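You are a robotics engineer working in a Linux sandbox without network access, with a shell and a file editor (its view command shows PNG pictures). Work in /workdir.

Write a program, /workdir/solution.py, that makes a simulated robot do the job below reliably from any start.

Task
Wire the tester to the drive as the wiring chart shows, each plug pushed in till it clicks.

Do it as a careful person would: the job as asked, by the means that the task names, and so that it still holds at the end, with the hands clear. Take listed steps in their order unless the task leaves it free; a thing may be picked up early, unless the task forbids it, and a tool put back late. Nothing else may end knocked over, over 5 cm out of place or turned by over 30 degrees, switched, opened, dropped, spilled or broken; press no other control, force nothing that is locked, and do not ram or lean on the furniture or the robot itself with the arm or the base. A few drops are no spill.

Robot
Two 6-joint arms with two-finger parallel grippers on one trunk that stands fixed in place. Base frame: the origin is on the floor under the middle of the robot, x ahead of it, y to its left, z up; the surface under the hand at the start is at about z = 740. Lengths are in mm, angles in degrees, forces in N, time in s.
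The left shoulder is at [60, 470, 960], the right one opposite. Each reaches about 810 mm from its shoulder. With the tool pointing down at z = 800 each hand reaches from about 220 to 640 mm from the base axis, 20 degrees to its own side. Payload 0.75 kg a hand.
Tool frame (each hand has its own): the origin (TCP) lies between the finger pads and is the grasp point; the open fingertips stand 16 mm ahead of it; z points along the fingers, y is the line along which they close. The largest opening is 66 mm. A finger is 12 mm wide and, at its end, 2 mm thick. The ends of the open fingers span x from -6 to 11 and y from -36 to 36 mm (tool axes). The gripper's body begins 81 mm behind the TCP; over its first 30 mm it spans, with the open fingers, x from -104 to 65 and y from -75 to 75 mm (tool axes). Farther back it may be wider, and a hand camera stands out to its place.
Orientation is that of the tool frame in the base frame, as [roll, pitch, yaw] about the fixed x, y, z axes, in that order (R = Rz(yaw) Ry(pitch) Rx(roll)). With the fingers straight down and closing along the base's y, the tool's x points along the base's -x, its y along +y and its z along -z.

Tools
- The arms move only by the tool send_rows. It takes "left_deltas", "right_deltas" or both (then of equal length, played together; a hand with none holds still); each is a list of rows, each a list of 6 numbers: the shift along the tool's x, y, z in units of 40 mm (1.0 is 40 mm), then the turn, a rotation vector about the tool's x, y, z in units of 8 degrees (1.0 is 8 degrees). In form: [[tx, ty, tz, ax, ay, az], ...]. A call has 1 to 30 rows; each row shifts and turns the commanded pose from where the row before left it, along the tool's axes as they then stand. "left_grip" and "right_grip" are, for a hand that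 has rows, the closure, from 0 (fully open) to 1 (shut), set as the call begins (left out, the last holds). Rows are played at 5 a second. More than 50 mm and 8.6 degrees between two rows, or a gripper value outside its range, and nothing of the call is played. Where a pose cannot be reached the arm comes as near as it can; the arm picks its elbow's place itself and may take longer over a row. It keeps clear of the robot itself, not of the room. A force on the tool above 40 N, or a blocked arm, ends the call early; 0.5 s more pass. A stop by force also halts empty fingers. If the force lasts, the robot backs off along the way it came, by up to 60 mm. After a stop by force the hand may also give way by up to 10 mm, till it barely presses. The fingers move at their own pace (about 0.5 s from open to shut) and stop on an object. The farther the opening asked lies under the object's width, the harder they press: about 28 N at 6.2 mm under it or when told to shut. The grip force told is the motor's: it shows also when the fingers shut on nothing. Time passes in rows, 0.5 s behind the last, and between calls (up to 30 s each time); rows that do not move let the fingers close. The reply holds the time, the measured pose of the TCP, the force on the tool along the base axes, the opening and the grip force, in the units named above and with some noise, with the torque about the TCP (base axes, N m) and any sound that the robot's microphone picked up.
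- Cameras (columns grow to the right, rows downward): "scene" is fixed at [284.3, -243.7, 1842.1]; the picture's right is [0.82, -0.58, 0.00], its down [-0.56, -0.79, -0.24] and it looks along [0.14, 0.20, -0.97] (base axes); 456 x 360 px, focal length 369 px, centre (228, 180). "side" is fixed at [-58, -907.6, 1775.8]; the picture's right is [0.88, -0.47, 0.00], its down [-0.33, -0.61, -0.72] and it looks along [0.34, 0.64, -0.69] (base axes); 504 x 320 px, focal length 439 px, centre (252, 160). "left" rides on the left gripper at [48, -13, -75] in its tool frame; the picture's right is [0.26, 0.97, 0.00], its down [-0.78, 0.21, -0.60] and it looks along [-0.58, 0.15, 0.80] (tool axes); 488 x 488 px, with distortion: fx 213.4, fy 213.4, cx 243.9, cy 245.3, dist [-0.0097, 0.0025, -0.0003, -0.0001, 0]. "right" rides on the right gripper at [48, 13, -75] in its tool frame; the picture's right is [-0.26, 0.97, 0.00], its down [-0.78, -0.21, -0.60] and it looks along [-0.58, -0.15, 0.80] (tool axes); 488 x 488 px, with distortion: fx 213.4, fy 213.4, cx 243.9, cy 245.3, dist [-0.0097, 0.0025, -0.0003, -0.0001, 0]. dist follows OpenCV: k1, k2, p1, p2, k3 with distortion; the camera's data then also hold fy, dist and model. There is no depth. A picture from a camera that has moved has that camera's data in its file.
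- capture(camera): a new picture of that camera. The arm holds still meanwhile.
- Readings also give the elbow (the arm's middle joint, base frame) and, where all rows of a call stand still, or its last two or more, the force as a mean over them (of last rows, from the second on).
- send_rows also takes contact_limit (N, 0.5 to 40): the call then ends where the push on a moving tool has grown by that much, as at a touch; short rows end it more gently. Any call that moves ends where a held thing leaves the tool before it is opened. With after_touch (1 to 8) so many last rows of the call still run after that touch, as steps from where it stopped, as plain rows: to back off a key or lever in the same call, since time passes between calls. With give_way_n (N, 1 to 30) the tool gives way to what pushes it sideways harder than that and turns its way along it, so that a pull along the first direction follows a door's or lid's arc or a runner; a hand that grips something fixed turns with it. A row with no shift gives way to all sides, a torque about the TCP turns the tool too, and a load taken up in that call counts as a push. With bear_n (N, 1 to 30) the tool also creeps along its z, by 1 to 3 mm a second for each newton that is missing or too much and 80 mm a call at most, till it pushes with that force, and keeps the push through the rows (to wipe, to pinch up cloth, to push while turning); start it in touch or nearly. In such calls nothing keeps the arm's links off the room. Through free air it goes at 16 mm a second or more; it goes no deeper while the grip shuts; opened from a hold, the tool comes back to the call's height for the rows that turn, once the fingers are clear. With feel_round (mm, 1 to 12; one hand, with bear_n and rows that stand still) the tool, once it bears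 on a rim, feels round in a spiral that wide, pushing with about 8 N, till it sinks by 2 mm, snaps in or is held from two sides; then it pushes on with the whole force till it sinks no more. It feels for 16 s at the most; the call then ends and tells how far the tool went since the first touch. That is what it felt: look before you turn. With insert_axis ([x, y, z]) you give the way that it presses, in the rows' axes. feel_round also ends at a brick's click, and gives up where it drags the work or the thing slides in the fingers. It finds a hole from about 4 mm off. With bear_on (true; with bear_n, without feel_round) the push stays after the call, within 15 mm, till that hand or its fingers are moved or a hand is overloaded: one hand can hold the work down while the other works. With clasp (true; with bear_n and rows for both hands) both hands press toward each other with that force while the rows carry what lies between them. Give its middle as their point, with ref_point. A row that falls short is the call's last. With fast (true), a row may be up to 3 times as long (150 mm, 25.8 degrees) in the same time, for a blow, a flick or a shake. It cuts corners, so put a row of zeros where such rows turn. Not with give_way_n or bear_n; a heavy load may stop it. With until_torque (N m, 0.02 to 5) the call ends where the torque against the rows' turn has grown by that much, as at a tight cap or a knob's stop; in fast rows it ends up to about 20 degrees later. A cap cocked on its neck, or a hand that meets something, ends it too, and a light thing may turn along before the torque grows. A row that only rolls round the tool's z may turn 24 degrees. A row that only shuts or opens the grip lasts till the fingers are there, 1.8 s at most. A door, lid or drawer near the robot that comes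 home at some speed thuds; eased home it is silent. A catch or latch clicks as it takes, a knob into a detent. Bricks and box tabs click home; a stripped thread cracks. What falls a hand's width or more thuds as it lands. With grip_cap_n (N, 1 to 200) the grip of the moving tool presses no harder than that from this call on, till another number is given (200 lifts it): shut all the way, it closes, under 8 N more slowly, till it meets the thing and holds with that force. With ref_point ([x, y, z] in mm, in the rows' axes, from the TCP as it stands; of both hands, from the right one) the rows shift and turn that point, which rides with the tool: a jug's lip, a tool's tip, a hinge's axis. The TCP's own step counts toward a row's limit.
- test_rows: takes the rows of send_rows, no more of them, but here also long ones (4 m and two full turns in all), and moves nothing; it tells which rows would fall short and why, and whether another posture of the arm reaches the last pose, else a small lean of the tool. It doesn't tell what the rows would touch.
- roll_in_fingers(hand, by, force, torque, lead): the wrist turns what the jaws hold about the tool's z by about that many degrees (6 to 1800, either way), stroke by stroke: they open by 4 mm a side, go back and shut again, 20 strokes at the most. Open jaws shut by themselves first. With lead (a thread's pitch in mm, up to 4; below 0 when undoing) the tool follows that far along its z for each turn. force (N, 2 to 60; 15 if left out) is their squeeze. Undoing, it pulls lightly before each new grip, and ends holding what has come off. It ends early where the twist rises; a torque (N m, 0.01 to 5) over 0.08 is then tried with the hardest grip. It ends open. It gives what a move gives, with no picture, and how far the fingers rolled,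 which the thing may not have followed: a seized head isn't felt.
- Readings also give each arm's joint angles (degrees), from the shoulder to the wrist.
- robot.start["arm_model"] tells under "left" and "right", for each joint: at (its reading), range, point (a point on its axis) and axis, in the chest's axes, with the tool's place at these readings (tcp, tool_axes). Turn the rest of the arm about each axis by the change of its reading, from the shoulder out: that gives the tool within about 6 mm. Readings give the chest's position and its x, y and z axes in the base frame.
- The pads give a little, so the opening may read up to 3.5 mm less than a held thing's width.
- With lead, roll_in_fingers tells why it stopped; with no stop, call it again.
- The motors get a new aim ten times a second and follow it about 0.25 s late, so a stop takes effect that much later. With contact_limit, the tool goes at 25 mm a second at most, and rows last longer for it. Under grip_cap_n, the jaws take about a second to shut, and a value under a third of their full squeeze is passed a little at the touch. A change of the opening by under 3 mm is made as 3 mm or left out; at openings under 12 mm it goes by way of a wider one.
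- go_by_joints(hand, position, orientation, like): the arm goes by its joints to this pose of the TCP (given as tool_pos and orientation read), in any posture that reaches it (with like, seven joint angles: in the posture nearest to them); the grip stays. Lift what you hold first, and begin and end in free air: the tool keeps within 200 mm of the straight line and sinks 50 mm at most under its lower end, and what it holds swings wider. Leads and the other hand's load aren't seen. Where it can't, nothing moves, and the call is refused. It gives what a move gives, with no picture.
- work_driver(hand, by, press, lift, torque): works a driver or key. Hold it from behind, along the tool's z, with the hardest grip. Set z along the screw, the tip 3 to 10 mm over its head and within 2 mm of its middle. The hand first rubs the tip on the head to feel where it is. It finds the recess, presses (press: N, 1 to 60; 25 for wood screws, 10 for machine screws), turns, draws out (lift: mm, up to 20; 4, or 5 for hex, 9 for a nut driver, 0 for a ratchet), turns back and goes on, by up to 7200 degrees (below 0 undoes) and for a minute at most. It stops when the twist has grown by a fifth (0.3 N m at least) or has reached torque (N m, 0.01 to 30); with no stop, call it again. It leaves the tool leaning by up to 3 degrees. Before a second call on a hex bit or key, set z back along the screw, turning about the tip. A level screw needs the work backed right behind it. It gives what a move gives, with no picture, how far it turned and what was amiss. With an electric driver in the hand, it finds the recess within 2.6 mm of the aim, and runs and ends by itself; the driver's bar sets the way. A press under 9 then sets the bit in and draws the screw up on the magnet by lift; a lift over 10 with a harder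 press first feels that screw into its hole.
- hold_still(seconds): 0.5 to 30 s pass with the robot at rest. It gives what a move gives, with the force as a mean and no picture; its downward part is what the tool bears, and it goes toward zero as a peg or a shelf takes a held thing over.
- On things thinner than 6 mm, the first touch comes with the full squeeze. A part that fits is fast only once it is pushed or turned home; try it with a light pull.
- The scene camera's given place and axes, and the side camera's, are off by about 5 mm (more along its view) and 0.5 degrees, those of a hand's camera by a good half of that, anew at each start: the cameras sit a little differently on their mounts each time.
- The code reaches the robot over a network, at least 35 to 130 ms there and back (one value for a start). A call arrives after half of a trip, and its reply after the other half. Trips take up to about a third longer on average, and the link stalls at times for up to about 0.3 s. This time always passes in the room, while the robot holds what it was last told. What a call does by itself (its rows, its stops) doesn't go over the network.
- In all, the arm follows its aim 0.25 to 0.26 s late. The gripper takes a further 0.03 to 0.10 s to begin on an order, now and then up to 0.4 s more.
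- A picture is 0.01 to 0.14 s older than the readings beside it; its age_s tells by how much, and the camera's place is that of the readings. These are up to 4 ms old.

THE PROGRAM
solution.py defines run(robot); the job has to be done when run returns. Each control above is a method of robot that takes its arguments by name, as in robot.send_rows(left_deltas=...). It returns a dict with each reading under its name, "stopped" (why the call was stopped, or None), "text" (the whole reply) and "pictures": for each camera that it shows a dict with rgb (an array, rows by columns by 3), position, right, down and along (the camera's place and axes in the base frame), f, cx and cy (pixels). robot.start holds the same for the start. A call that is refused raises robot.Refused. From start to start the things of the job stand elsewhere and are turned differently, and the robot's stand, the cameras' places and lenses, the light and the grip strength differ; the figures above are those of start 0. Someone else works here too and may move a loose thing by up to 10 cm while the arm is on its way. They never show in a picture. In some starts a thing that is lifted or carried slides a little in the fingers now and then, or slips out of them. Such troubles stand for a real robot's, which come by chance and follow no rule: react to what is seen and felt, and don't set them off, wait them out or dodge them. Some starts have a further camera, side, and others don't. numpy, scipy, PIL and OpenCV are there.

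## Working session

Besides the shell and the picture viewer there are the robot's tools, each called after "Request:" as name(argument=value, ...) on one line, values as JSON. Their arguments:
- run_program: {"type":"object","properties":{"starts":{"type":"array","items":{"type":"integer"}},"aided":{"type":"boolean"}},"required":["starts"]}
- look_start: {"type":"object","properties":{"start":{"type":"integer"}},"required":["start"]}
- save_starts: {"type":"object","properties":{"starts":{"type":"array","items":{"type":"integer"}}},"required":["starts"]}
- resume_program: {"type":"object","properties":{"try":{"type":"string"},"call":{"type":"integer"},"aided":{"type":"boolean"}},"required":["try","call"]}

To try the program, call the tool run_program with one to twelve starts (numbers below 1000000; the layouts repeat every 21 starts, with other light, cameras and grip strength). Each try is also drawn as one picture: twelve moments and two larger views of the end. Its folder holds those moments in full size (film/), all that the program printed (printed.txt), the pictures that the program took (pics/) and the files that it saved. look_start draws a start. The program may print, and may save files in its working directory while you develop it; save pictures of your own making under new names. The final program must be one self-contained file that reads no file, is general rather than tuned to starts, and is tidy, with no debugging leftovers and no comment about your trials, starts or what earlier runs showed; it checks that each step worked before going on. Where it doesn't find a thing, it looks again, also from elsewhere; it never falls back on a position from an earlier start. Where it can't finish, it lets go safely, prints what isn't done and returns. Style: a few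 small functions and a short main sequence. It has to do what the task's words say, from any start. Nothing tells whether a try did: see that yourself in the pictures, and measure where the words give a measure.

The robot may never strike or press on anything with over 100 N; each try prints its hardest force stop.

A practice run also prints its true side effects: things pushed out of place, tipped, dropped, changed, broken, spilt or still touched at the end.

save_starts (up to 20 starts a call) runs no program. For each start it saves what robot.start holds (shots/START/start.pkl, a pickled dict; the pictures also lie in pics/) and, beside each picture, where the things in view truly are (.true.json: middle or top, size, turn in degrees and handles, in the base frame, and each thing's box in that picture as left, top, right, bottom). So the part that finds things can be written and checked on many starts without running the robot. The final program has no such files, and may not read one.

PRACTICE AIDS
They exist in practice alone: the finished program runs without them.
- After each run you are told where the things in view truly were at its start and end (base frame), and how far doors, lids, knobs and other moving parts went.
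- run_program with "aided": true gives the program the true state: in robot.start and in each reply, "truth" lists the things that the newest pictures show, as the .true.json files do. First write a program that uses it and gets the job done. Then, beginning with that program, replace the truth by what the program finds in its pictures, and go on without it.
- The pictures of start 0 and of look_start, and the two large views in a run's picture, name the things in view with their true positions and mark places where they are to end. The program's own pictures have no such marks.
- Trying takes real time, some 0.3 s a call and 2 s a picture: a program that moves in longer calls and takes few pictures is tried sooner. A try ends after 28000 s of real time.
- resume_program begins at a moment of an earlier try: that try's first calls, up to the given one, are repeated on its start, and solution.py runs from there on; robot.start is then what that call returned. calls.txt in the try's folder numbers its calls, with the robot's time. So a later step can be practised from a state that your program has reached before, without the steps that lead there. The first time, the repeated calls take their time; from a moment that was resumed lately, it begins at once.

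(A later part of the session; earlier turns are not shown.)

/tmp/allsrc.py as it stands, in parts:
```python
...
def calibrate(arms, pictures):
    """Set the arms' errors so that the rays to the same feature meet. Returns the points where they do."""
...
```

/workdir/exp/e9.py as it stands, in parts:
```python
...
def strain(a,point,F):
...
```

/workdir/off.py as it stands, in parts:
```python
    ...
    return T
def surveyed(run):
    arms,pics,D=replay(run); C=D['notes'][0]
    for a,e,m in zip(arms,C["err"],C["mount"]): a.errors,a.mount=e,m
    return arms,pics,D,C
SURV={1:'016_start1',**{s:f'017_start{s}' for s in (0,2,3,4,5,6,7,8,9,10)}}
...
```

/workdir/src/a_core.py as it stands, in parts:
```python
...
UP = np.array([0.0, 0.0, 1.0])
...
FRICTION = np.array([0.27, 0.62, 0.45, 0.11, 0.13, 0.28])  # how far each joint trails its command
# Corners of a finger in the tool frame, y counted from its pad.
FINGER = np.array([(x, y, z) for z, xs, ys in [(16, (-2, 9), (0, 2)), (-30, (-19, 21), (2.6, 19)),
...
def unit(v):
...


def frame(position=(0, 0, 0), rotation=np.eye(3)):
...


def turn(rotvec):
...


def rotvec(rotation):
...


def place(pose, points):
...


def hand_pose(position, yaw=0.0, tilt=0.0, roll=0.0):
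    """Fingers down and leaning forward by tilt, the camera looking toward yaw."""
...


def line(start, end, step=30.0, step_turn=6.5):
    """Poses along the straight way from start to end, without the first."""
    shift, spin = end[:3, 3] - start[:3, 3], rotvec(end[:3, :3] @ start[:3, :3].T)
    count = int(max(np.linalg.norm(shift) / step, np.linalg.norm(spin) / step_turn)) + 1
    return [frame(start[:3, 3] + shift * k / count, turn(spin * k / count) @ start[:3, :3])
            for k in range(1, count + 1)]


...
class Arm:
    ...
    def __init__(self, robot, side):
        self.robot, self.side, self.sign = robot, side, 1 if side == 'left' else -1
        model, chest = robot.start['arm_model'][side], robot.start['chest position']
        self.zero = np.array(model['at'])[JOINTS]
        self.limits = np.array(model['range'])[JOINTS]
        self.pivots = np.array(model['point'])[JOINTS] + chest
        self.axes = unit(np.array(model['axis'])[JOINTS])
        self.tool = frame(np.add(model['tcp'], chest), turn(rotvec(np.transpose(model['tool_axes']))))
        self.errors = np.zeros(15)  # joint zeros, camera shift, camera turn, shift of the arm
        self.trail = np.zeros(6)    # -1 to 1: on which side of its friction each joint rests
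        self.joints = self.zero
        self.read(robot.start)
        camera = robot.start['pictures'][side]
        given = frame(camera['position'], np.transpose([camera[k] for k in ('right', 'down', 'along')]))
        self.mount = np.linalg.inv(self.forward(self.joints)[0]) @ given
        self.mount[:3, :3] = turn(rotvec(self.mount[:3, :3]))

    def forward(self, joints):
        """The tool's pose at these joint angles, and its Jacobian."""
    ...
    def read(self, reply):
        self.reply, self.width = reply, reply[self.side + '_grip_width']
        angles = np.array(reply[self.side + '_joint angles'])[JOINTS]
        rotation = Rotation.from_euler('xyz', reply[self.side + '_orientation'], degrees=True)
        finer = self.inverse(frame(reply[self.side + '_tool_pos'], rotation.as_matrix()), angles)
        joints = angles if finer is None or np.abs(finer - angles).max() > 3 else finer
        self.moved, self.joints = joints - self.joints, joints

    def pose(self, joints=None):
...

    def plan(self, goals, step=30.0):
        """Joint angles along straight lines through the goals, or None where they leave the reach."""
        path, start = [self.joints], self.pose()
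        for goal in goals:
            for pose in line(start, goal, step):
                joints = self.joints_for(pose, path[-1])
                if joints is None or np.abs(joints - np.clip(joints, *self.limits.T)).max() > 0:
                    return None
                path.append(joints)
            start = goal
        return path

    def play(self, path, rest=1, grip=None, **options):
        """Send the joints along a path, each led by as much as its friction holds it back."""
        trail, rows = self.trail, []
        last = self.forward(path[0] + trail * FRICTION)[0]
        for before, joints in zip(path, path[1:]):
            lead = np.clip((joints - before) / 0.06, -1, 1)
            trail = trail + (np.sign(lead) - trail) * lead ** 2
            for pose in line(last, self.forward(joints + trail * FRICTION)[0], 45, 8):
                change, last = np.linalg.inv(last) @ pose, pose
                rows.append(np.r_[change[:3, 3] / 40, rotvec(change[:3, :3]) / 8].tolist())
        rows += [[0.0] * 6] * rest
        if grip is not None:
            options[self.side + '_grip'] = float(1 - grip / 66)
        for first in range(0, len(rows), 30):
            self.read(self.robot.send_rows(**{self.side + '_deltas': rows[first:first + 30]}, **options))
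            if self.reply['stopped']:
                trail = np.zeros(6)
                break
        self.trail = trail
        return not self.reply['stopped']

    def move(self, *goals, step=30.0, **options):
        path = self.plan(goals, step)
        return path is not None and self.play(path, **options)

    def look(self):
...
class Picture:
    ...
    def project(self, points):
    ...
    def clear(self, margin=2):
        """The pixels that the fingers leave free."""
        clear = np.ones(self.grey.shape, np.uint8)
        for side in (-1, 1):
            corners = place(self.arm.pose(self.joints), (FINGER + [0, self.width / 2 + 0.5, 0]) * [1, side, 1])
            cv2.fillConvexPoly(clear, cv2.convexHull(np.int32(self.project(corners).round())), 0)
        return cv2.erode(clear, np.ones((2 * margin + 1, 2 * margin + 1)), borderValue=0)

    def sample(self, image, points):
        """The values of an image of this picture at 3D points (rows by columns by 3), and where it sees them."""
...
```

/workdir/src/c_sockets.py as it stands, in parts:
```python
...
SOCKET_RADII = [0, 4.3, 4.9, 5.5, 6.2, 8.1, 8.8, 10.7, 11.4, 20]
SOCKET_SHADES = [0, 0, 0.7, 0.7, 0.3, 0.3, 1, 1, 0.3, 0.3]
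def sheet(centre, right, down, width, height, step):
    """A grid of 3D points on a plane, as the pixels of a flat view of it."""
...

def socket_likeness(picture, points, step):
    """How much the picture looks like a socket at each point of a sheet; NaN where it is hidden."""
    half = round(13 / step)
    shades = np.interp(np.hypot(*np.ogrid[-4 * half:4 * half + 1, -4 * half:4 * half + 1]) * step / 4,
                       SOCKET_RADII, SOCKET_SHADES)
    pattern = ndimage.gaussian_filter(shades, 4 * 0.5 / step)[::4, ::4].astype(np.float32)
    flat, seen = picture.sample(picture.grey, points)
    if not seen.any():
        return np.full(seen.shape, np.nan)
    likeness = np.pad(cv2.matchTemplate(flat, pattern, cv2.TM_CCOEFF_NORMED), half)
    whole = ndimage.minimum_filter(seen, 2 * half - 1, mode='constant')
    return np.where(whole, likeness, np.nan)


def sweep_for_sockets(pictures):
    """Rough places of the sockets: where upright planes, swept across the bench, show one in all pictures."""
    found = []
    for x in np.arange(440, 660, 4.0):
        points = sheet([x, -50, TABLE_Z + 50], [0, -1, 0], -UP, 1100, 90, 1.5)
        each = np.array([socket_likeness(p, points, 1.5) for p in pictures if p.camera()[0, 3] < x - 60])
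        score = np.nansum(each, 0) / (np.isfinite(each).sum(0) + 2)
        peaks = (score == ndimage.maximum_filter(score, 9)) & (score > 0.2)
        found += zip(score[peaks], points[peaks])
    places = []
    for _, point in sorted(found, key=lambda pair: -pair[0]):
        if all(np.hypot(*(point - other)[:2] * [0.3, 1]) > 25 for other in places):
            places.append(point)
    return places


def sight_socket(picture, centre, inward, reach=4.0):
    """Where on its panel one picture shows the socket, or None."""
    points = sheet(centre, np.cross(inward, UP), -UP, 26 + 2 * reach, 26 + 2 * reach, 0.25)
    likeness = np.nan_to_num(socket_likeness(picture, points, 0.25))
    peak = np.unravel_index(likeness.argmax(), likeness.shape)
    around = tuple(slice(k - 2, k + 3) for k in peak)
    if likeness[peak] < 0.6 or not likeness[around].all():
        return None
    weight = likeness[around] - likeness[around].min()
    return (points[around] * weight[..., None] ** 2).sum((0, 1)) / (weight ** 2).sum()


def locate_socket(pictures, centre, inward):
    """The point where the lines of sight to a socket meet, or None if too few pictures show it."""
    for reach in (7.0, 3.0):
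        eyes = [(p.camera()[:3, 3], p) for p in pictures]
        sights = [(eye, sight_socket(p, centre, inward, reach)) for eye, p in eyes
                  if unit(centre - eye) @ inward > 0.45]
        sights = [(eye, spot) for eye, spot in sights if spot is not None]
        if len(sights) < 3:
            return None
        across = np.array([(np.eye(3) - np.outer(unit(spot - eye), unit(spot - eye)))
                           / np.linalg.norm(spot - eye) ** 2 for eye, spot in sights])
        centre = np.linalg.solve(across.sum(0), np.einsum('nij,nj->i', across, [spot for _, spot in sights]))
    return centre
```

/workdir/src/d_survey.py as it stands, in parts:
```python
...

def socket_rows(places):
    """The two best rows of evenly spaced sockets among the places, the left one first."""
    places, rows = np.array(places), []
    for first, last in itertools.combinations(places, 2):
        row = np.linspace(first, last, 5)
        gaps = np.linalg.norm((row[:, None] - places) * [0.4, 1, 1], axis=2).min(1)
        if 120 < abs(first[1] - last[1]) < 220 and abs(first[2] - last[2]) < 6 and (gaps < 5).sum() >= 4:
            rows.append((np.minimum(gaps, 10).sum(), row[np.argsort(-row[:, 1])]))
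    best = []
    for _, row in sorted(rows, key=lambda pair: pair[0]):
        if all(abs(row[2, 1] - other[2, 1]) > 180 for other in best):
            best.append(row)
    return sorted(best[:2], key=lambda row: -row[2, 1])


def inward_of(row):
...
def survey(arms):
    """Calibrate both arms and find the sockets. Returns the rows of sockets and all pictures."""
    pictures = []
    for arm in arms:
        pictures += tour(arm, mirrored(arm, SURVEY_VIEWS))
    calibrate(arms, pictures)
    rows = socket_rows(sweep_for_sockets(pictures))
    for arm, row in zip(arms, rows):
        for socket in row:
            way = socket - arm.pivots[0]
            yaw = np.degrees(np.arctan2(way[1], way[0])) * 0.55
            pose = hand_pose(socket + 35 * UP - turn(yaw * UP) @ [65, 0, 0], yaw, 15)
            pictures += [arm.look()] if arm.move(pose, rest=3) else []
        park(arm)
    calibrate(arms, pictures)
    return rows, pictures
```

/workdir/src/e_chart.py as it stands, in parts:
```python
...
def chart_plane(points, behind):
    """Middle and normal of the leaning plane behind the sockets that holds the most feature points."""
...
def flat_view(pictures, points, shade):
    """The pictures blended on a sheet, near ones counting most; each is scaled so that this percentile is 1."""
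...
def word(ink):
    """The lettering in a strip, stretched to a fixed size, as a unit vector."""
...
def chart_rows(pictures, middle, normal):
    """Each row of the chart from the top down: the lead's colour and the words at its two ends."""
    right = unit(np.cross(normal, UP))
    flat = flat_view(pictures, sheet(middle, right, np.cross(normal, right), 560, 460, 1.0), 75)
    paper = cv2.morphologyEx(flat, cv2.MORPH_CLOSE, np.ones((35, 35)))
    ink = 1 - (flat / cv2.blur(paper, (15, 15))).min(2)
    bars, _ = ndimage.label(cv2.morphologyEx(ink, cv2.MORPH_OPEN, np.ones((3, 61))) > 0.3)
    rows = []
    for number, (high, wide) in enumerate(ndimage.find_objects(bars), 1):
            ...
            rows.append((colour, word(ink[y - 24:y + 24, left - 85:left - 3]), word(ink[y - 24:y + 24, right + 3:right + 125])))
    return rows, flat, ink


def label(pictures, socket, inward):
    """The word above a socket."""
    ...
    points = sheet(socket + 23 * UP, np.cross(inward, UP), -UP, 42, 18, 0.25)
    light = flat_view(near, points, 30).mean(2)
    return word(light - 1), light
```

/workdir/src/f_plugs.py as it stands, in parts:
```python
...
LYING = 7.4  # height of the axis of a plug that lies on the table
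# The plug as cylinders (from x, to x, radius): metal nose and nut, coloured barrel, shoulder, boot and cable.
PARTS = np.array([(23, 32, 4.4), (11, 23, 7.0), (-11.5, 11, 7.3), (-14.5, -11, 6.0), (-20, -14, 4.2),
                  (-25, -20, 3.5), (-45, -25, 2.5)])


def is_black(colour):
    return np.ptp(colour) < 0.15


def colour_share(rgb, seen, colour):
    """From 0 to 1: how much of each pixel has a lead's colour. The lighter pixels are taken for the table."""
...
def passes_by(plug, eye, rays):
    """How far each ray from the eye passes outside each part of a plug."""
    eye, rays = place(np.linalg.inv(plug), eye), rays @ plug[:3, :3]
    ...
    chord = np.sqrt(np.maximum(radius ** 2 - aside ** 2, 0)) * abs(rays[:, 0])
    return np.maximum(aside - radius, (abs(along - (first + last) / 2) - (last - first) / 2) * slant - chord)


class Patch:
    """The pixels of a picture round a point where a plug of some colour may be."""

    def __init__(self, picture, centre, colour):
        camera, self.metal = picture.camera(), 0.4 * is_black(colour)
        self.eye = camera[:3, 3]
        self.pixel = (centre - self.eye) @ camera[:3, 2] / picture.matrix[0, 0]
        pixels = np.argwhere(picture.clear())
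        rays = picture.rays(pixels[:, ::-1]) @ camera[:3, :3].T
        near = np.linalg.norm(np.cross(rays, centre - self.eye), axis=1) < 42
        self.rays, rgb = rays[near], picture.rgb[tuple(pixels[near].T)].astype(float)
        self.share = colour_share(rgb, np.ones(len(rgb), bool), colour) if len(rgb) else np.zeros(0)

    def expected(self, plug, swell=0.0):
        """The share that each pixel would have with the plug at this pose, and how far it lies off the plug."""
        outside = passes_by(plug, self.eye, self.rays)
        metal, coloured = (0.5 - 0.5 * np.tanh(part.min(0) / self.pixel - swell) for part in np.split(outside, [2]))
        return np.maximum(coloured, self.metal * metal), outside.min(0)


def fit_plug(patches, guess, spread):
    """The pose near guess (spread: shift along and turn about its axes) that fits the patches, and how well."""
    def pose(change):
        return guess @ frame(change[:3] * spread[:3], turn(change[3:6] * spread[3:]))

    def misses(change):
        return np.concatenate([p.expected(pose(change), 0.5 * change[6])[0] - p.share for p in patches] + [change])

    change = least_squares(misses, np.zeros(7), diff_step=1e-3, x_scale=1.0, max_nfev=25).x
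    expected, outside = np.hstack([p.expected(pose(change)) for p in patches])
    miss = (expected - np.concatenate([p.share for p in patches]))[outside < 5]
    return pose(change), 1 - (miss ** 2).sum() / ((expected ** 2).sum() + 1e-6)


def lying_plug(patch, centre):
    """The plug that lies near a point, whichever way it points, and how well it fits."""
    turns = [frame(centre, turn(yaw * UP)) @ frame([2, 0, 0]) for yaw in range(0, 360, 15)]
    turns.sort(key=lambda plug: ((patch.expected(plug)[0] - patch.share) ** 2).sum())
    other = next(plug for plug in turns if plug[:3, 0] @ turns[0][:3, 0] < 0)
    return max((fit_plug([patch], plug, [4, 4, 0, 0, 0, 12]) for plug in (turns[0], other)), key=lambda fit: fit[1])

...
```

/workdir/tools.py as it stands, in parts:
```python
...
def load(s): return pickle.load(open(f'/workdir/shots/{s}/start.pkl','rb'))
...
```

```bash
cd /workdir; python3 - <<'E'
s=open('src/a_core.py').read()
a=s.index('# Corners of a finger'); b=s.index('\n\n\n# ---',a)
s=s[:a]+'''STIFFNESS = np.array([1.33, 4.5, 4.1, 1.0, 1.45, 0.5])     # N m for each degree that a joint lags
# A finger in the tool frame, level by level: z, front x, back x, inner y and outer y, both from the pad.
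FINGER = np.array([(-75, -36, 22, 5, 32), (-62, -30, 22, 4.5, 28), (-30, -19, 21, 2.6, 19), (16, -2, 9, 0, 2)])'''+s[b:]
s=s.replace('''            corners = place(self.arm.pose(self.joints), (FINGER + [0, self.width / 2 + 0.5, 0]) * [1, side, 1])
            cv2.fillConvexPoly(clear, cv2.convexHull(np.int32(self.project(corners).round())), 0)
''','''            corners = [(x, side * (y + self.width / 2 + 0.5), z) for z, *rest in FINGER for x in rest[:2] for y in rest[2:]]
            pixels = self.project(place(self.arm.pose(self.joints), corners))
            cv2.fillConvexPoly(clear, cv2.convexHull(np.int32(pixels.round())), 0)
''')
s=s.replace('''def line(start''','''def raised(pose, height):
    return frame(height * UP) @ pose


def line(start''')
a=s.index('    def play(self'); b=s.index('    def move(self')
s=s[:a]+'''    def send(self, commands, rest, grip=None):
        """Play commanded joint angles, of which the first is the one that holds now."""
        rows, last = [], self.forward(commands[0])[0]
        for command in commands[1:]:
            for pose in line(last, self.forward(command)[0], 45, 8):
                change, last = np.linalg.inv(last) @ pose, pose
                rows.append(np.r_[change[:3, 3] / 40, rotvec(change[:3, :3]) / 8].tolist())
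        rows += [[0.0] * 6] * rest
        closure = {} if grip is None else {self.side + '_grip': float(1 - grip / 66)}
        for first in range(0, len(rows), 30):
            self.read(self.robot.send_rows(**{self.side + '_deltas': rows[first:first + 30]}, **closure))
            self.command = commands[-1]
            if self.reply['stopped']:
                self.command, self.trail = self.joints, np.zeros(6)
                return False
        return True

    def play(self, path, rest=1, grip=None):
        """Send the joints along a path, each led by as much as its friction holds it back."""
        commands = [path[0] + self.trail * FRICTION]
        for before, joints in zip(path, path[1:]):
            lead = np.clip((joints - before) / 0.06, -1, 1)
            self.trail = self.trail + (np.sign(lead) - self.trail) * lead ** 2
            commands.append(joints + self.trail * FRICTION)
        return self.send(commands, rest, grip)

    def grip(self, opening):
        return self.send([self.joints + self.trail * FRICTION], 4, opening)

'''+s[b:]
open('src/a_core.py','w').write(s)
E
grep -n "def move" -A4 src/a_core.py; grep -n "moved" src/*.py; grep -rn "resets\|measured pose" runs/012_start1/printed.txt | head -3; sed -n 1,40p runs/013_start1/printed.txt | cut -c1-200
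```

```text
168:    def move(self, *goals, step=30.0, **options):
169-        path = self.plan(goals, step)
170-        return path is not None and self.play(path, **options)
171-
172-    def look(self):
src/a_core.py:113:        self.moved, self.joints = joints - self.joints, joints
in tip [-0.7  0.2 -1.3] [0.  0.5 0.1] F [-11.4  -1.3   3. ] 
2 tip [-0.6  0.2 -1.4] [-0.1  0.5  0.2] F [-10.6  -0.5   4.8] 
4 tip [-0.6  0.1 -1.4] [-0.2  0.4  0.1] F [-9.4  0.7  4.4] 
6 tip [-0.5  0.2 -1.5] [-0.2  0.4  0.1] F [-13.7   0.2   5.9] 
8 tip [-0.5  0.2 -1.6] [-0.4  0.4  0.2] F [-15.6  -0.3   5. ] 
10 tip [-0.4  0.1 -1.7] [-0.3  0.4  0.2] F [-22.4  -1.4   6.2] 
12 tip [-0.4  0.1 -1.7] [-0.3  0.4  0.2] F [-21.9  -0.3   5.6] 
14 tip [-0.4  0.1 -2.1] [-0.3  0.3  0.2] F [-20.7   0.7   7. ] 
16 tip [-0.3 -0.1 -2.2] [-0.2  0.3 -0. ] F [-24.4  -0.1   7.2] 
18 tip [-0.3 -0.1 -2.3] [-0.2  0.3 -0. ] F [-30.1  -0.7   4.4] 
20 tip [-0.2  0.2 -2.3] [-0.2  0.3  0.4] F [-29.7  -0.5   5. ] 
22 tip [ 0.2  0.  -2.3] [-0.1  0.3  0.5] F [-29.6  -0.2   4.9] 
24 tip [ 2.8  0.1 -1.3] [-0.1 -0.4  0.2] F [-30.5  -0.5   5. ] 
26 tip [ 2.6  0.1 -1.4] [-0.2 -0.2  0.2] F [-39.3  -3.9   1.4] stops so far: 1, the hardest at 40 N | stopped in row 3 (right hand): the force on the tool passed i
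   truth [466.0, -368.0, 782.0] 82.0 89
unload tip [ 2.7  0.  -1.4] [-0.2 -0.3  0.3] F [1.4 0.3 0.4] stops so far: 1, the hardest at 40 N
   truth [467.0, -372.0, 753.0] 90.0 92
in tip [ 1.7 -1.1 -0.1] [-0.1 -0.1 -0.2] F [-7.6  8.8  2.8] stops so far: 1, the hardest at 40 N
2 tip [ 2.6 -1.1 -0.1] [-0.1 -0.1 -0.4] F [-9.8  9.6  2.7] stops so far: 1, the hardest at 40 N
4 tip [ 3.8 -1.2 -0. ] [-0.  -0.  -0.1] F [-16.3  14.5   2.8] stops so far: 1, the hardest at 40 N
6 tip [ 5.4 -0.9 -0.1] [-0.1  0.1 -0.4] F [-14.2   9.9   1.9] stops so far: 1, the hardest at 40 N
8 tip [ 6.1 -1.3 -0.2] [-0.2 -0.  -0.4] F [-14.4   7.4   1.9] stops so far: 1, the hardest at 40 N
10 tip [ 6.5 -1.3 -0.2] [-0.2 -0.1 -0.5] F [-20.   11.7   1.2] stops so far: 1, the hardest at 40 N
12 tip [ 7.1 -1.2 -0.3] [-0.3 -0.1 -0.5] F [-17.6   6.4   1.1] stops so far: 1, the hardest at 40 N
14 tip [ 7.7 -1.2 -0.3] [-0.4 -0.1 -0.3] F [-18.4   5.    1.6] stops so far: 1, the hardest at 40 N
16 tip [ 8.  -1.3 -0.3] [-0.4 -0.1 -0.3] F [-24.3  10.1   1.6] stops so far: 1, the hardest at 40 N
18 tip [12.1 -1.2 -0.4] [-0.6 -0.3 -0.3] F [-22.4   5.3   1.5] heard: snap | stops so far: 1, the hardest at 40 N
20 tip [12.3 -1.4 -0.5] [-0.3 -0.1 -0.4] F [-33.8  18.    2. ] stops so far: 1, the hardest at 40 N
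Traceback (most recent call last):
  File "solution.py", line 397, in run
    job(robot,L,'green',[471,193,747.6],91,[496.5,12.1,783.5])
    ~~~^^^^^^^^^^^^^^^^^^^^^^^^^^^^^^^^^^^^^^^^^^^^^^^^^^^^^^^
  File "solution.py", line 385, in job
    c=command(a,c,a.joints_for(goal,a.joints)+a.trail*FRICTION+s); rep(F)
                                                                   ~~~^^^
  File "solution.py", line 379, in rep
```

```bash
cd /workdir; python3 - <<'E'
s=open('src/a_core.py').read()
s=s.replace("            self.command = commands[-1]\n","").replace("self.command, self.trail = self.joints, np.zeros(6)","self.trail = np.zeros(6)")
s=s.replace("""        joints = angles if finer is None or np.abs(finer - angles).max() > 3 else finer
        self.moved, self.joints = joints - self.joints, joints
""","""        self.joints = angles if finer is None or np.abs(finer - angles).max() > 3 else finer
""").replace("        self.joints = self.zero\n","")
s=s.replace('''    def plan(self''','''    def strain(self, point, force):
        """By how much the command has to lead each joint for the tool to push with this force at a point."""
        pose, jacobian = self.forward(self.joints + self.errors[:6])
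        moment = np.degrees(jacobian[:3].T @ force) + jacobian[3:].T @ np.cross(point - pose[:3, 3], force)
        return moment / 1000 / STIFFNESS

    def plan(self''')
open('src/a_core.py','w').write(s)

s=open('src/c_sockets.py').read()
a=s.index('def socket_likeness'); b=s.index('def sweep_for')
s=s[:a]+'''def socket_pattern(half, step):
    """A socket seen from the front, on a square of 2 * half + 1 pixels."""
    radii = np.hypot(*np.ogrid[-4 * half:4 * half + 1, -4 * half:4 * half + 1]) * step / 4
    return ndimage.gaussian_filter(np.interp(radii, SOCKET_RADII, SOCKET_SHADES), 2 / step)[::4, ::4].astype(np.float32)


def socket_likeness(picture, points, pattern):
    """How much the picture looks like a socket at each point of a sheet; NaN where it is hidden."""
    flat, seen = picture.sample(picture.grey, points)
    likeness = np.pad(cv2.matchTemplate(flat, pattern, cv2.TM_CCOEFF_NORMED), len(pattern) // 2)
    return np.where(ndimage.minimum_filter(seen, len(pattern) - 2, mode='constant'), likeness, np.nan)


'''+s[b:]
s=s.replace("    found = []\n    for x","    found, pattern = [], socket_pattern(9, 1.5)\n    for x").replace("socket_likeness(p, points, 1.5)","socket_likeness(p, points, pattern)")
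a=s.index('def sight_socket'); b=s.index('def locate_socket')
s=s[:a]+'''def sight_socket(picture, centre, inward, reach):
    """Where on its panel, within reach of centre, one picture shows a socket, or None. Part of it may be hidden."""
    step, right = 0.25, np.cross(inward, UP)
    for reach in (reach, 1.5):
        flat, seen = picture.sample(picture.grey, sheet(centre, right, -UP, 26, 26, step))
        if seen.mean() < 0.4:
            return None
        pattern = socket_pattern(len(flat) // 2 + round(reach / step), step)
        likeness = np.nan_to_num(cv2.matchTemplate(pattern, flat, cv2.TM_CCOEFF_NORMED, mask=np.uint8(seen)))
        weight = np.maximum(likeness - likeness.max() + 0.02, 0)
        down, across = (len(likeness) // 2 - np.array(ndimage.center_of_mass(weight))) * step
        centre = centre + across * right - down * UP
    return centre if likeness.max() > 0.6 else None


'''+s[b:]
s=s.replace("""sight_socket(p, centre, inward, reach)) for eye, p in eyes
                  if unit(centre - eye) @ inward > 0.45]""","""sight_socket(p, centre, inward, reach)) for eye, p in eyes
                  if unit(centre - eye) @ inward > 0.45]""")
open('src/c_sockets.py','w').write(s)

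s=open('src/f_plugs.py').read()
s=s.replace('''# The plug as cylinders (from x, to x, radius): metal nose and nut, coloured barrel, shoulder, boot and cable.
PARTS = np.array([(23, 32, 4.4), (11, 23, 7.0), (-11.5, 11, 7.3), (-14.5, -11, 6.0), (-20, -14, 4.2),
                  (-25, -20, 3.5), (-45, -25, 2.5)])


def is_black(colour):
    return np.ptp(colour) < 0.15
''','''# What has the lead's colour, as cylinders (from x, to x, radius): barrel, shoulder, boot and cable.
PARTS = np.array([(-11.5, 11, 7.3), (-14.5, -11, 6.0), (-20, -14, 4.2), (-25, -20, 3.5), (-45, -25, 2.5)])
''').replace("is_black(colour):\n        dark","np.ptp(colour) < 0.15:\n        dark")
s=s.replace("outside each part of a plug","outside the coloured part of a plug").replace("* slant - chord)","* slant - chord).min(0)")
a=s.index('class Patch'); 
s=s[:a]+'''class Patch:
    """The pixels of a picture round a point where a plug of some colour may be."""

    def __init__(self, picture, centre, colour):
        camera = picture.camera()
        self.eye = camera[:3, 3]
        self.pixel = (centre - self.eye) @ camera[:3, 2] / picture.matrix[0, 0]
        pixels = np.argwhere(picture.clear(1))[:, ::-1]
        pixels = pixels[abs(pixels - picture.project(centre)).max(1) < 70 / self.pixel]
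        rays = picture.rays(pixels) @ camera[:3, :3].T
        near = np.linalg.norm(np.cross(rays, centre - self.eye), axis=1) < 40
        self.rays, rgb = rays[near], picture.rgb[pixels[near, 1], pixels[near, 0]].astype(float)
        self.share = colour_share(rgb, np.ones(len(rgb), bool), colour) if len(rgb) else np.zeros(0)

    def expected(self, plug, swell=0.0):
        """The share that each pixel would have with the plug at this pose."""
        return 0.5 - 0.5 * np.tanh(passes_by(plug, self.eye, self.rays) / self.pixel - swell)

    def match(self, plug):
        """Up to 1: how well the pixels on and round a plug at this pose agree with it."""
        expected, near = self.expected(plug), passes_by(plug, self.eye, self.rays) < 5
        return 1 - (((expected - self.share)[near] ** 2).sum() + 1) / ((expected ** 2).sum() + 1)


def fit_plug(patches, guess, spread):
    """The pose that fits the patches; spread is how far it may shift along and turn about the axes of guess."""
    def pose(change):
        return guess @ frame(change[:3] * spread[:3], turn(change[3:6] * spread[3:]))

    def misses(change):
        return np.concatenate([p.expected(pose(change), 0.5 * change[6]) - p.share for p in patches] + [change])

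    return pose(least_squares(misses, np.zeros(7), x_scale=1.0, ftol=1e-4, max_nfev=25).x)


def lying_plug(patch, centre):
    """The plug that lies near a point, whichever way it points."""
    turns = [frame(centre, turn(yaw * UP)) @ frame([2, 0, 0]) for yaw in range(0, 360, 15)]
    turns.sort(key=lambda plug: ((patch.expected(plug) - patch.share) ** 2).sum())
    other = next(plug for plug in turns if plug[:3, 0] @ turns[0][:3, 0] < 0)
    return max((fit_plug([patch], plug, [4, 4, 0, 0, 0, 12]) for plug in (turns[0], other)), key=patch.match)


def spot_plugs(picture, colour, bench):
    """The plugs of one colour that a picture shows lying on the table, each with its match."""
    eye = picture.camera()[:3, 3]
    points = sheet([400, eye[1], bench.table + LYING], np.array([0, 1, 0]), np.array([1, 0, 0]), 640, 540, 2)
    flat, seen = picture.sample(picture.rgb, points)
    share = colour_share(flat, seen, colour) * seen
    blob = ndimage.gaussian_filter(share, 2.2) - ndimage.gaussian_filter(share, 8)
    peaks = (blob == ndimage.maximum_filter(blob, 11)) & (blob > 0.35) & ndimage.binary_erosion(seen, iterations=8)
    for centre in points[peaks]:
        to_boxes, to_plugs = bench.gaps(centre + np.arange(0, 120, 4)[:, None] * unit(eye - centre))
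        if to_boxes > 0 and (to_plugs[bench.filled] > 4).all():
            patch = Patch(picture, centre, colour)
            plug = lying_plug(patch, centre)
            yield patch.match(plug), plug
'''
open('src/f_plugs.py','w').write(s)

s=open('src/e_chart.py').read()
s=s.replace("return rows, flat, ink","return rows").replace("""    light = flat_view(near, points, 30).mean(2)
    return word(light - 1), light
""","""    return word(flat_view(near, points, 30).mean(2) - 1)


def read_chart(pictures, chart, rows):
    """The leads' colours and the lead for each socket, or None if a word can't be made out."""
    lines = chart_rows([p for p in pictures if p.camera()[2, 3] > rows[0][0, 2] + 150], *chart)
    if len(lines) != len(rows[0]):
        return None
    colours, *words = (np.array(column) for column in zip(*lines))
    leads = []
    for row, ends in zip(rows, words):
        likeness = np.array([label(pictures, socket, inward_of(row)) for socket in row]) @ ends.T
        sockets, own = linear_sum_assignment(-likeness)
        if likeness[sockets, own].min() < 0.5:
            return None
        leads += list(own)
    return colours, np.array(leads)
""")
open('src/d_chart.py','w').write(s)
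import os; os.remove('src/e_chart.py')
s=open('src/d_survey.py').read(); os.remove('src/d_survey.py')
a=s.index('def socket_rows'); b=s.index('def survey')
open('src/c_sockets.py','a').write('\n\n'+s[a:b]+'''def refine_row(pictures, row):
    """The evenly spaced row through those of its sockets that can be located, or None."""
    found = [(k, locate_socket(pictures, socket, inward_of(row))) for k, socket in enumerate(row)]
    found = [(k, socket) for k, socket in found if socket is not None]
    if len(found) < 3:
        return None
    pitch, first = np.polyfit(*zip(*found), 1)
    return first + np.arange(len(row))[:, None] * pitch
''')
E
cat > src/e_survey.py <<'E'


# ---------------------------------------------------------------- survey

# Places of the left hand (x, y, z, yaw, tilt); the right hand's are their mirror images about MIRROR_Y.
TOP_VIEWS = [(360, 460, 980, 0, -20), (360, 300, 980, 0, 10), (360, 140, 980, 0, -20)]
SURVEY_VIEWS = TOP_VIEWS + [
    (420, 95, 1040, 0, 45), (400, 125, 900, 0, 20), (430, 75, 860, 10, 30), (440, 255, 870, -25, 20),
    (340, 335, 920, -35, 25), (340, 185, 840, 0, 15), (380, 95, 900, 40, 15), (400, 215, 900, 75, 5),
    (350, 265, 860, 90, 25)]
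MIRROR_Y = -65
ELSEWHERE = [(0, 0, 0), (-40, 50, 10), (-15, -45, 30), (-60, 10, 0)]  # shifts of the views when looking again
SOCKET_HEIGHT = 44.0
# Room taken by the tester or the drive, round its middle socket: the panel, and what rises behind it.
HOUSING = np.array([((0, -116, -60), (200, 116, 52)), ((30, -116, -60), (200, 116, 88))])


class Bench:
    """The sockets (the tester's first), the lead that each takes, and which have their plug."""

    def __init__(self, rows, colours, leads):
        self.sockets = [frame(socket, np.transpose([inward_of(row), np.cross(UP, inward_of(row)), UP]))
                        for row in rows for socket in row]
        self.table = np.mean(rows, (0, 1))[2] - SOCKET_HEIGHT
        self.colours, self.leads, self.filled = colours, leads, np.zeros(len(leads), bool)
        self.failures = []  # where plugs lay when taking them failed

    def gaps(self, points):
        """How near the points come to the housings, and to a plug in each of the sockets."""
        local = np.array([(points - socket[:3, 3]) @ socket[:3, :3] for socket in self.sockets])
        housings = min(np.linalg.norm(local[2::5] - np.clip(local[2::5], *box), axis=2).min() for box in HOUSING)
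        return housings, np.linalg.norm(local - np.clip(local, (-42, 0, 0), 0), axis=2).min(1) - 7.5


def park(arm):
    return arm.move(hand_pose((300, 420 * arm.sign, 1000)), grip=66)


def tour(arm, poses):
    """Pictures from those of the poses that the arm reaches."""
    pictures = [arm.look() for pose in poses if arm.move(pose, rest=3, grip=66)]
    park(arm)
    return pictures


def mirrored(arm, views, shift):
    return [frame(shift) @ hand_pose((x, MIRROR_Y + arm.sign * y, z), arm.sign * yaw, tilt)
            for x, y, z, yaw, tilt in views]


def close_views(arm, row, chart, shift):
    """A view of each socket of a row, then one of the chart."""
    views = []
    for socket in row:
        way = socket - arm.pivots[0]
        yaw = np.degrees(np.arctan2(way[1], way[0])) * 0.55
        views.append(hand_pose(socket + 35 * UP - turn(yaw * UP) @ [65, 0, 0], yaw, 15))
    above = hand_pose(row[2] + [-100, 0, 200], 0, 20)
    facing = hand_pose(chart + [-300, 130 * arm.sign, 160] + shift, -23 * arm.sign, 50)
    return views + [above, facing]


def survey(arms):
    """Calibrate both arms, find the sockets and read the chart. Returns the bench, or None."""
    pictures = []
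    for arm in arms:
        park(arm)
    for shift in ELSEWHERE:
        pictures = pictures[-12:] + [p for arm in arms for p in tour(arm, mirrored(arm, SURVEY_VIEWS, shift))]
        landmarks = calibrate(arms, pictures)
        rows = socket_rows(sweep_for_sockets(pictures))
        if len(rows) < 2:
            continue
        chart = chart_plane(landmarks, np.mean(rows, (0, 1)))
        pictures += [p for arm, row in zip(arms, rows) for p in tour(arm, close_views(arm, row, chart[0], shift))]
        landmarks = calibrate(arms, pictures)
        rows = [refine_row(pictures, row) for row in rows]
        if all(row is not None for row in rows):
            wiring = read_chart(pictures, chart_plane(landmarks, np.mean(rows, (0, 1))), rows)
            if wiring:
                return Bench(rows, *wiring)
    return None
E
cat > /tmp/c.py <<'E'
from off import *
SC=pickle.load(open('scene.pkl','rb'))
for s in (0,1,5,7):
    arms,pics,D,C=surveyed(SURV[s]); t0=time.time()
    for row,old in zip(C['rows'],SC[s]['rows']):
        P=[locate_socket(pics,x,inward_of(row)) for x in row]; R=refine_row(pics,row)
        print(s,np.array([p-r for p,r in zip(P,R) if p is not None]).ravel().round(1),'old',(R-old).mean(0))
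    print(time.time()-t0)
E
export OMP_NUM_THREADS=1; ./py /tmp/c.py
```

```text
  File "<stdin>", line 131
    ""","""    return word(flat_view(near, points, 30).mean(2) - 1)
        ^^^^^^^^^^^^^^^^^^^^^^^^^^^^^^^^^^^^^^^^^^^^^^^^^^^^^^^^^^^
SyntaxError: invalid syntax. Perhaps you forgot a comma?
Traceback (most recent call last):
  File "/tmp/c.py", line 6, in <module>
    P=[locate_socket(pics,x,inward_of(row)) for x in row]; R=refine_row(pics,row)
                                                             ^^^^^^^^^^
NameError: name 'refine_row' is not defined
```

```bash
cd /workdir; python3 - <<'E'
s=open('src/a_core.py').read()
s=s.replace("            self.command = commands[-1]\n","").replace("self.command, self.trail = self.joints, np.zeros(6)","self.trail = np.zeros(6)")
s=s.replace("""        joints = angles if finer is None or np.abs(finer - angles).max() > 3 else finer
        self.moved, self.joints = joints - self.joints, joints
""","""        self.joints = angles if finer is None or np.abs(finer - angles).max() > 3 else finer
""").replace("        self.joints = self.zero\n","")
s=s.replace('''    def plan(self''','''    def strain(self, point, force):
        """By how much the command has to lead each joint for the tool to push with this force at a point."""
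        pose, jacobian = self.forward(self.joints + self.errors[:6])
        moment = np.degrees(jacobian[:3].T @ force) + jacobian[3:].T @ np.cross(point - pose[:3, 3], force)
        return moment / 1000 / STIFFNESS

    def plan(self''')
open('src/a_core.py','w').write(s)
s=open('src/e_chart.py').read()
a=s.index('    light = flat_view(near')
s=s[:a].replace("return rows, flat, ink","return rows")+'''    return word(flat_view(near, points, 30).mean(2) - 1)


def read_chart(pictures, chart, rows):
    """The leads' colours and the lead for each socket, or None if a word can't be made out."""
    lines = chart_rows([p for p in pictures if p.camera()[2, 3] > rows[0][0, 2] + 150], *chart)
    if len(lines) != len(rows[0]):
        return None
    colours, *words = (np.array(column) for column in zip(*lines))
    leads = []
    for row, ends in zip(rows, words):
        likeness = np.array([label(pictures, socket, inward_of(row)) for socket in row]) @ ends.T
        sockets, own = linear_sum_assignment(-likeness)
        if likeness[sockets, own].min() < 0.5:
            return None
        leads += list(own)
    return colours, np.array(leads)
'''
open('src/d_chart.py','w').write(s)
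import os; os.remove('src/e_chart.py'); os.remove('src/d_survey.py')
E
cat > src/c_sockets.py <<'E'


# ---------------------------------------------------------------- sockets

TABLE_Z = 740.0
# Brightness of a socket from its middle outward: hole, lip, lead-in, ring, panel.
SOCKET_RADII = [0, 4.3, 4.9, 5.5, 6.2, 8.1, 8.8, 10.7, 11.4, 20]
SOCKET_SHADES = [0, 0, 0.7, 0.7, 0.3, 0.3, 1, 1, 0.3, 0.3]


def sheet(centre, right, down, width, height, step):
    """A grid of 3D points on a plane, as the pixels of a flat view of it."""
    across, along = (step * (np.arange(2 * n + 1) - n) for n in (round(width / step / 2), round(height / step / 2)))
    return centre + across[None, :, None] * right + along[:, None, None] * down


def socket_pattern(half, step):
    """A socket seen from the front, on a square of 2 * half + 1 pixels."""
    radii = np.hypot(*np.ogrid[-4 * half:4 * half + 1, -4 * half:4 * half + 1]) * step / 4
    shades = np.interp(radii, SOCKET_RADII, SOCKET_SHADES).astype(np.float32)
    return ndimage.gaussian_filter(shades, 2 / step)[::4, ::4]


def socket_likeness(picture, points, pattern):
    """How much the picture looks like a socket at each point of a sheet; NaN where it is hidden."""
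    flat, seen = picture.sample(picture.grey, points)
    likeness = np.pad(cv2.matchTemplate(flat, pattern, cv2.TM_CCOEFF_NORMED), len(pattern) // 2)
    return np.where(ndimage.minimum_filter(seen, len(pattern) - 2, mode='constant'), likeness, np.nan)


def sweep_for_sockets(pictures):
    """Rough places of the sockets: where upright planes, swept across the bench, show one in all pictures."""
    found, pattern = [], socket_pattern(9, 1.5)
    for x in np.arange(440, 660, 4.0):
        points = sheet([x, -50, TABLE_Z + 50], [0, -1, 0], -UP, 1100, 90, 1.5)
        each = np.array([socket_likeness(p, points, pattern) for p in pictures if p.camera()[0, 3] < x - 60])
        score = np.nansum(each, 0) / (np.isfinite(each).sum(0) + 2)
        peaks = (score == ndimage.maximum_filter(score, 9)) & (score > 0.2)
        found += zip(score[peaks], points[peaks])
    places = []
    for _, point in sorted(found, key=lambda pair: -pair[0]):
        if all(np.hypot(*(point - other)[:2] * [0.3, 1]) > 25 for other in places):
            places.append(point)
    return places


def socket_rows(places):
    """The two best rows of evenly spaced sockets among the places, the left one first."""
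    places, rows = np.array(places), []
    for first, last in itertools.combinations(places, 2):
        row = np.linspace(first, last, 5)
        gaps = np.linalg.norm((row[:, None] - places) * [0.4, 1, 1], axis=2).min(1)
        if 120 < abs(first[1] - last[1]) < 220 and abs(first[2] - last[2]) < 6 and (gaps < 5).sum() >= 4:
            rows.append((np.minimum(gaps, 10).sum(), row[np.argsort(-row[:, 1])]))
    best = []
    for _, row in sorted(rows, key=lambda pair: pair[0]):
        if all(abs(row[2, 1] - other[2, 1]) > 180 for other in best):
            best.append(row)
    return sorted(best[:2], key=lambda row: -row[2, 1])


def inward_of(row):
    return unit(np.cross(row[0] - row[-1], UP))


def sight_socket(picture, centre, inward, visible=0.9):
    """Where on its panel, near centre, one picture shows at least that share of a socket, or None."""
    step, right = 0.25, np.cross(inward, UP)
    for reach in (7.0, 1.5):
        flat, seen = picture.sample(picture.grey, sheet(centre, right, -UP, 26, 26, step))
        if seen.mean() < visible:
            return None
        pattern = socket_pattern(len(flat) // 2 + round(reach / step), step)
        likeness = np.nan_to_num(cv2.matchTemplate(pattern, flat, cv2.TM_CCOEFF_NORMED, mask=np.uint8(seen)))
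        peak = ndimage.center_of_mass(np.maximum(likeness - likeness.max() + 0.02, 0))
        down, across = (len(likeness) // 2 - np.array(peak)) * step
        centre = centre + across * right - down * UP
    return centre if likeness.max() > 0.6 else None


def locate_socket(pictures, centre, inward):
    """The point where the lines of sight to a socket meet, or None if too few pictures show it."""
    for _ in range(2):
        eyes = [(p.camera()[:3, 3], p) for p in pictures]
        sights = [(eye, sight_socket(p, centre, inward)) for eye, p in eyes if unit(centre - eye) @ inward > 0.45]
        sights = [(eye, spot) for eye, spot in sights if spot is not None]
        if len(sights) < 3:
            return None
        across = np.array([(np.eye(3) - np.outer(unit(spot - eye), unit(spot - eye)))
                           / np.linalg.norm(spot - eye) ** 2 for eye, spot in sights])
        centre = np.linalg.solve(across.sum(0), np.einsum('nij,nj->i', across, [spot for _, spot in sights]))
    return centre


def refine_row(pictures, row):
    """The evenly spaced row through those of its sockets that can be located, or None."""
    found = [(k, locate_socket(pictures, socket, inward_of(row))) for k, socket in enumerate(row)]
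    found = [(k, socket) for k, socket in found if socket is not None]
    if len(found) < 3:
        return None
    pitch, first = np.polyfit(*zip(*found), 1)
    return first + np.arange(len(row))[:, None] * pitch
E
cat > src/f_plugs.py <<'E'


# ---------------------------------------------------------------- plugs

# A plug's pose has its origin in the middle of the coloured barrel and its x axis toward the tip.
TIP = 32.0
LYING = 7.4  # height of the axis of a plug that lies on the table
# What has the lead's colour, as cylinders (from x, to x, radius): barrel, shoulder, boot and cable.
PARTS = np.array([(-11.5, 11, 7.3), (-14.5, -11, 6.0), (-20, -14, 4.2), (-25, -20, 3.5), (-45, -25, 2.5)])


def colour_share(rgb, seen, colour):
    """From 0 to 1: how much of each pixel has a lead's colour. The lighter pixels are taken for the table."""
    light = rgb[seen][np.argsort(rgb[seen].min(1))]
    shade = rgb / np.median(light[len(light) // 2:], axis=0)
    tint, own = shade - shade.mean(-1, keepdims=True), colour - colour.mean()
    strength = np.linalg.norm(tint, axis=-1) + 1e-6
    if np.ptp(colour) < 0.15:
        dark = (1 - shade.max(-1)) * np.clip(3 - strength / 0.05, 0, 1)
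        return np.clip((dark / np.clip(np.percentile(dark[seen], 97), 0.5, 0.7) - 0.5) / 0.35, 0, 1)
    strength *= np.clip((21 - np.degrees(np.arccos(np.clip(tint @ unit(own) / strength, -1, 1)))) / 8, 0, 1)
    return np.clip(strength / max(np.percentile(strength[seen], 97), np.linalg.norm(own) * 0.8) * 1.25 - 0.1, 0, 1)


def passes_by(plug, eye, rays):
    """How far each ray from the eye passes outside the coloured parts of a plug."""
    eye, rays = place(np.linalg.inv(plug), eye), rays @ plug[:3, :3]
    slant = np.hypot(rays[:, 1], rays[:, 2]) + 1e-6
    aside = abs(eye[1] * rays[:, 2] - eye[2] * rays[:, 1]) / slant
    along = eye[0] - rays[:, 0] * (rays[:, 1:] @ eye[1:]) / slant ** 2
    first, last, radius = PARTS.T[..., None]
    chord = np.sqrt(np.maximum(radius ** 2 - aside ** 2, 0)) * abs(rays[:, 0])
    return np.maximum(aside - radius, (abs(along - (first + last) / 2) - (last - first) / 2) * slant - chord).min(0)


class Patch:
    """The pixels of a picture round a point where a plug of some colour may be."""

    def __init__(self, picture, centre, colour):
        camera = picture.camera()
        self.eye = camera[:3, 3]
        self.pixel = (centre - self.eye) @ camera[:3, 2] / picture.matrix[0, 0]
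        pixels = np.argwhere(picture.clear(1))[:, ::-1]
        pixels = pixels[abs(pixels - picture.project(centre)).max(1) < 70 / self.pixel]
        rays = picture.rays(pixels) @ camera[:3, :3].T
        near = np.linalg.norm(np.cross(rays, centre - self.eye), axis=1) < 40
        self.rays, rgb = rays[near], picture.rgb[pixels[near, 1], pixels[near, 0]].astype(float)
        self.share = colour_share(rgb, np.ones(len(rgb), bool), colour) if len(rgb) else np.zeros(0)

    def expected(self, plug, swell=0.0):
        """The share that each pixel would have with the plug at this pose."""
        return 0.5 - 0.5 * np.tanh(passes_by(plug, self.eye, self.rays) / self.pixel - swell)

    def match(self, plug):
        """Up to 1: how well the pixels on and round a plug at this pose agree with it."""
        expected, near = self.expected(plug), passes_by(plug, self.eye, self.rays) < 5
        return 1 - (((expected - self.share)[near] ** 2).sum() + 1) / ((expected ** 2).sum() + 1)


def fit_plug(patches, guess, spread):
    """The pose that fits the patches; spread is how far it may shift along and turn about the axes of guess."""
    def pose(change):
        return guess @ frame(change[:3] * spread[:3], turn(change[3:6] * spread[3:]))

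    def misses(change):
        return np.concatenate([p.expected(pose(change), 0.5 * change[6]) - p.share for p in patches] + [change])

    return pose(least_squares(misses, np.zeros(7), x_scale=1.0, ftol=1e-4, max_nfev=25).x)


def lying_plug(patch, centre):
    """The plug that lies near a point, whichever way it points."""
    turns = [frame(centre, turn(yaw * UP)) @ frame([2, 0, 0]) for yaw in range(0, 360, 15)]
    turns.sort(key=lambda plug: ((patch.expected(plug) - patch.share) ** 2).sum())
    other = next(plug for plug in turns if plug[:3, 0] @ turns[0][:3, 0] < 0)
    return max((fit_plug([patch], plug, [4, 4, 0, 0, 0, 12]) for plug in (turns[0], other)), key=patch.match)


def spot_plugs(picture, colour, bench):
    """The plugs of one colour that a picture shows lying on the table, each after its match."""
    eye = picture.camera()[:3, 3]
    points = sheet([400, eye[1], bench.table + LYING], np.array([0, 1, 0]), np.array([1, 0, 0]), 640, 540, 2)
    flat, seen = picture.sample(picture.rgb, points)
    share = colour_share(flat, seen, colour) * seen
    blob = ndimage.gaussian_filter(share, 2.2) - ndimage.gaussian_filter(share, 8)
    peaks = (blob == ndimage.maximum_filter(blob, 11)) & (blob > 0.35) & ndimage.binary_erosion(seen, iterations=8)
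    for centre in points[peaks]:
        to_housings, to_plugs = bench.gaps(centre + np.arange(0, 120, 4)[:, None] * unit(eye - centre))
        if to_housings > 0 and (to_plugs[bench.filled] > 0).all():
            patch = Patch(picture, centre, colour)
            plug = lying_plug(patch, centre)
            yield patch.match(plug), plug


def loose_plugs(pictures, lead, bench):
    """The best matches for the plugs of a lead that aren't in their sockets, from left to right."""
    spots = [spot for p in pictures for spot in spot_plugs(p, bench.colours[lead], bench) if spot[0] > 0.75]
    plugs = []
    for _, plug in sorted(spots, key=lambda spot: 0.04 * bench.failures_at(spot[1]) - spot[0]):
        if all(np.linalg.norm((plug - other)[:3, 3]) > 18 for other in plugs):
            plugs.append(plug)
    return sorted(plugs[:len(bench.open_sockets(lead))], key=lambda plug: -plug[1, 3])
E
python3 - <<'E'
s=open('/workdir/src/e_survey.py').read()
s=s.replace('''    def gaps(self''','''    def open_sockets(self, lead):
        return np.flatnonzero((self.leads == lead) & ~self.filled)

    def failures_at(self, plug):
        return sum(np.linalg.norm((plug - other)[:3, 3]) < 20 for other in self.failures)

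    def gaps(self''')
open('/workdir/src/e_survey.py','w').write(s)
E
export OMP_NUM_THREADS=1; ./py /tmp/c.py
```

```text
0 [ 0.2 -0.  -0.1 -0.   0.  -0.  -0.3  0.   0.2 -0.   0.  -0.   0.2 -0.  -0.1] old [ 0.04  0.01 -0.03]
0 [ 0.1  0.   0.  -0.1  0.1 -0.  -0.1 -0.1 -0.  -0.1 -0.   0.   0.1  0.1 -0. ] old [ 0.01 -0.   -0.  ]
33.39494562149048
1 [-0.2  0.   0.1 -0.1  0.   0.   0.4 -0.1 -0.2  0.2 -0.  -0.1 -0.3  0.1  0.2] old [ 0.13 -0.02 -0.09]
1 [-0.  -0.   0.1 -0.1  0.   0.   0.2  0.1 -0.2  0.1 -0.  -0.  -0.1 -0.   0.1] old [ 0.02 -0.01 -0.03]
20.997462272644043
5 [-0.2  0.1  0.1 -0.1 -0.   0.   0.3 -0.1 -0.2  0.3 -0.2 -0.3 -0.3  0.2  0.3] old [-0.19 -0.14  0.32]
5 [-0.1  0.1 -0.   0.1 -0.  -0.   0.  -0.1  0.  -0.1  0.   0.1  0.   0.  -0.1] old [-0.06  0.    0.05]
27.771810293197632
7 [ 0.  -0.1 -0.  -0.2  0.1  0.1 -0.1  0.   0.1  0.4 -0.2 -0.3 -0.2  0.1  0.1] old [-0.02  0.01  0.02]
7 [-0.  -0.1 -0.   0.1  0.  -0.  -0.   0.1  0.  -0.   0.1  0.   0.  -0.1 -0. ] old [-0.04 -0.    0.04]
32.167484998703
```

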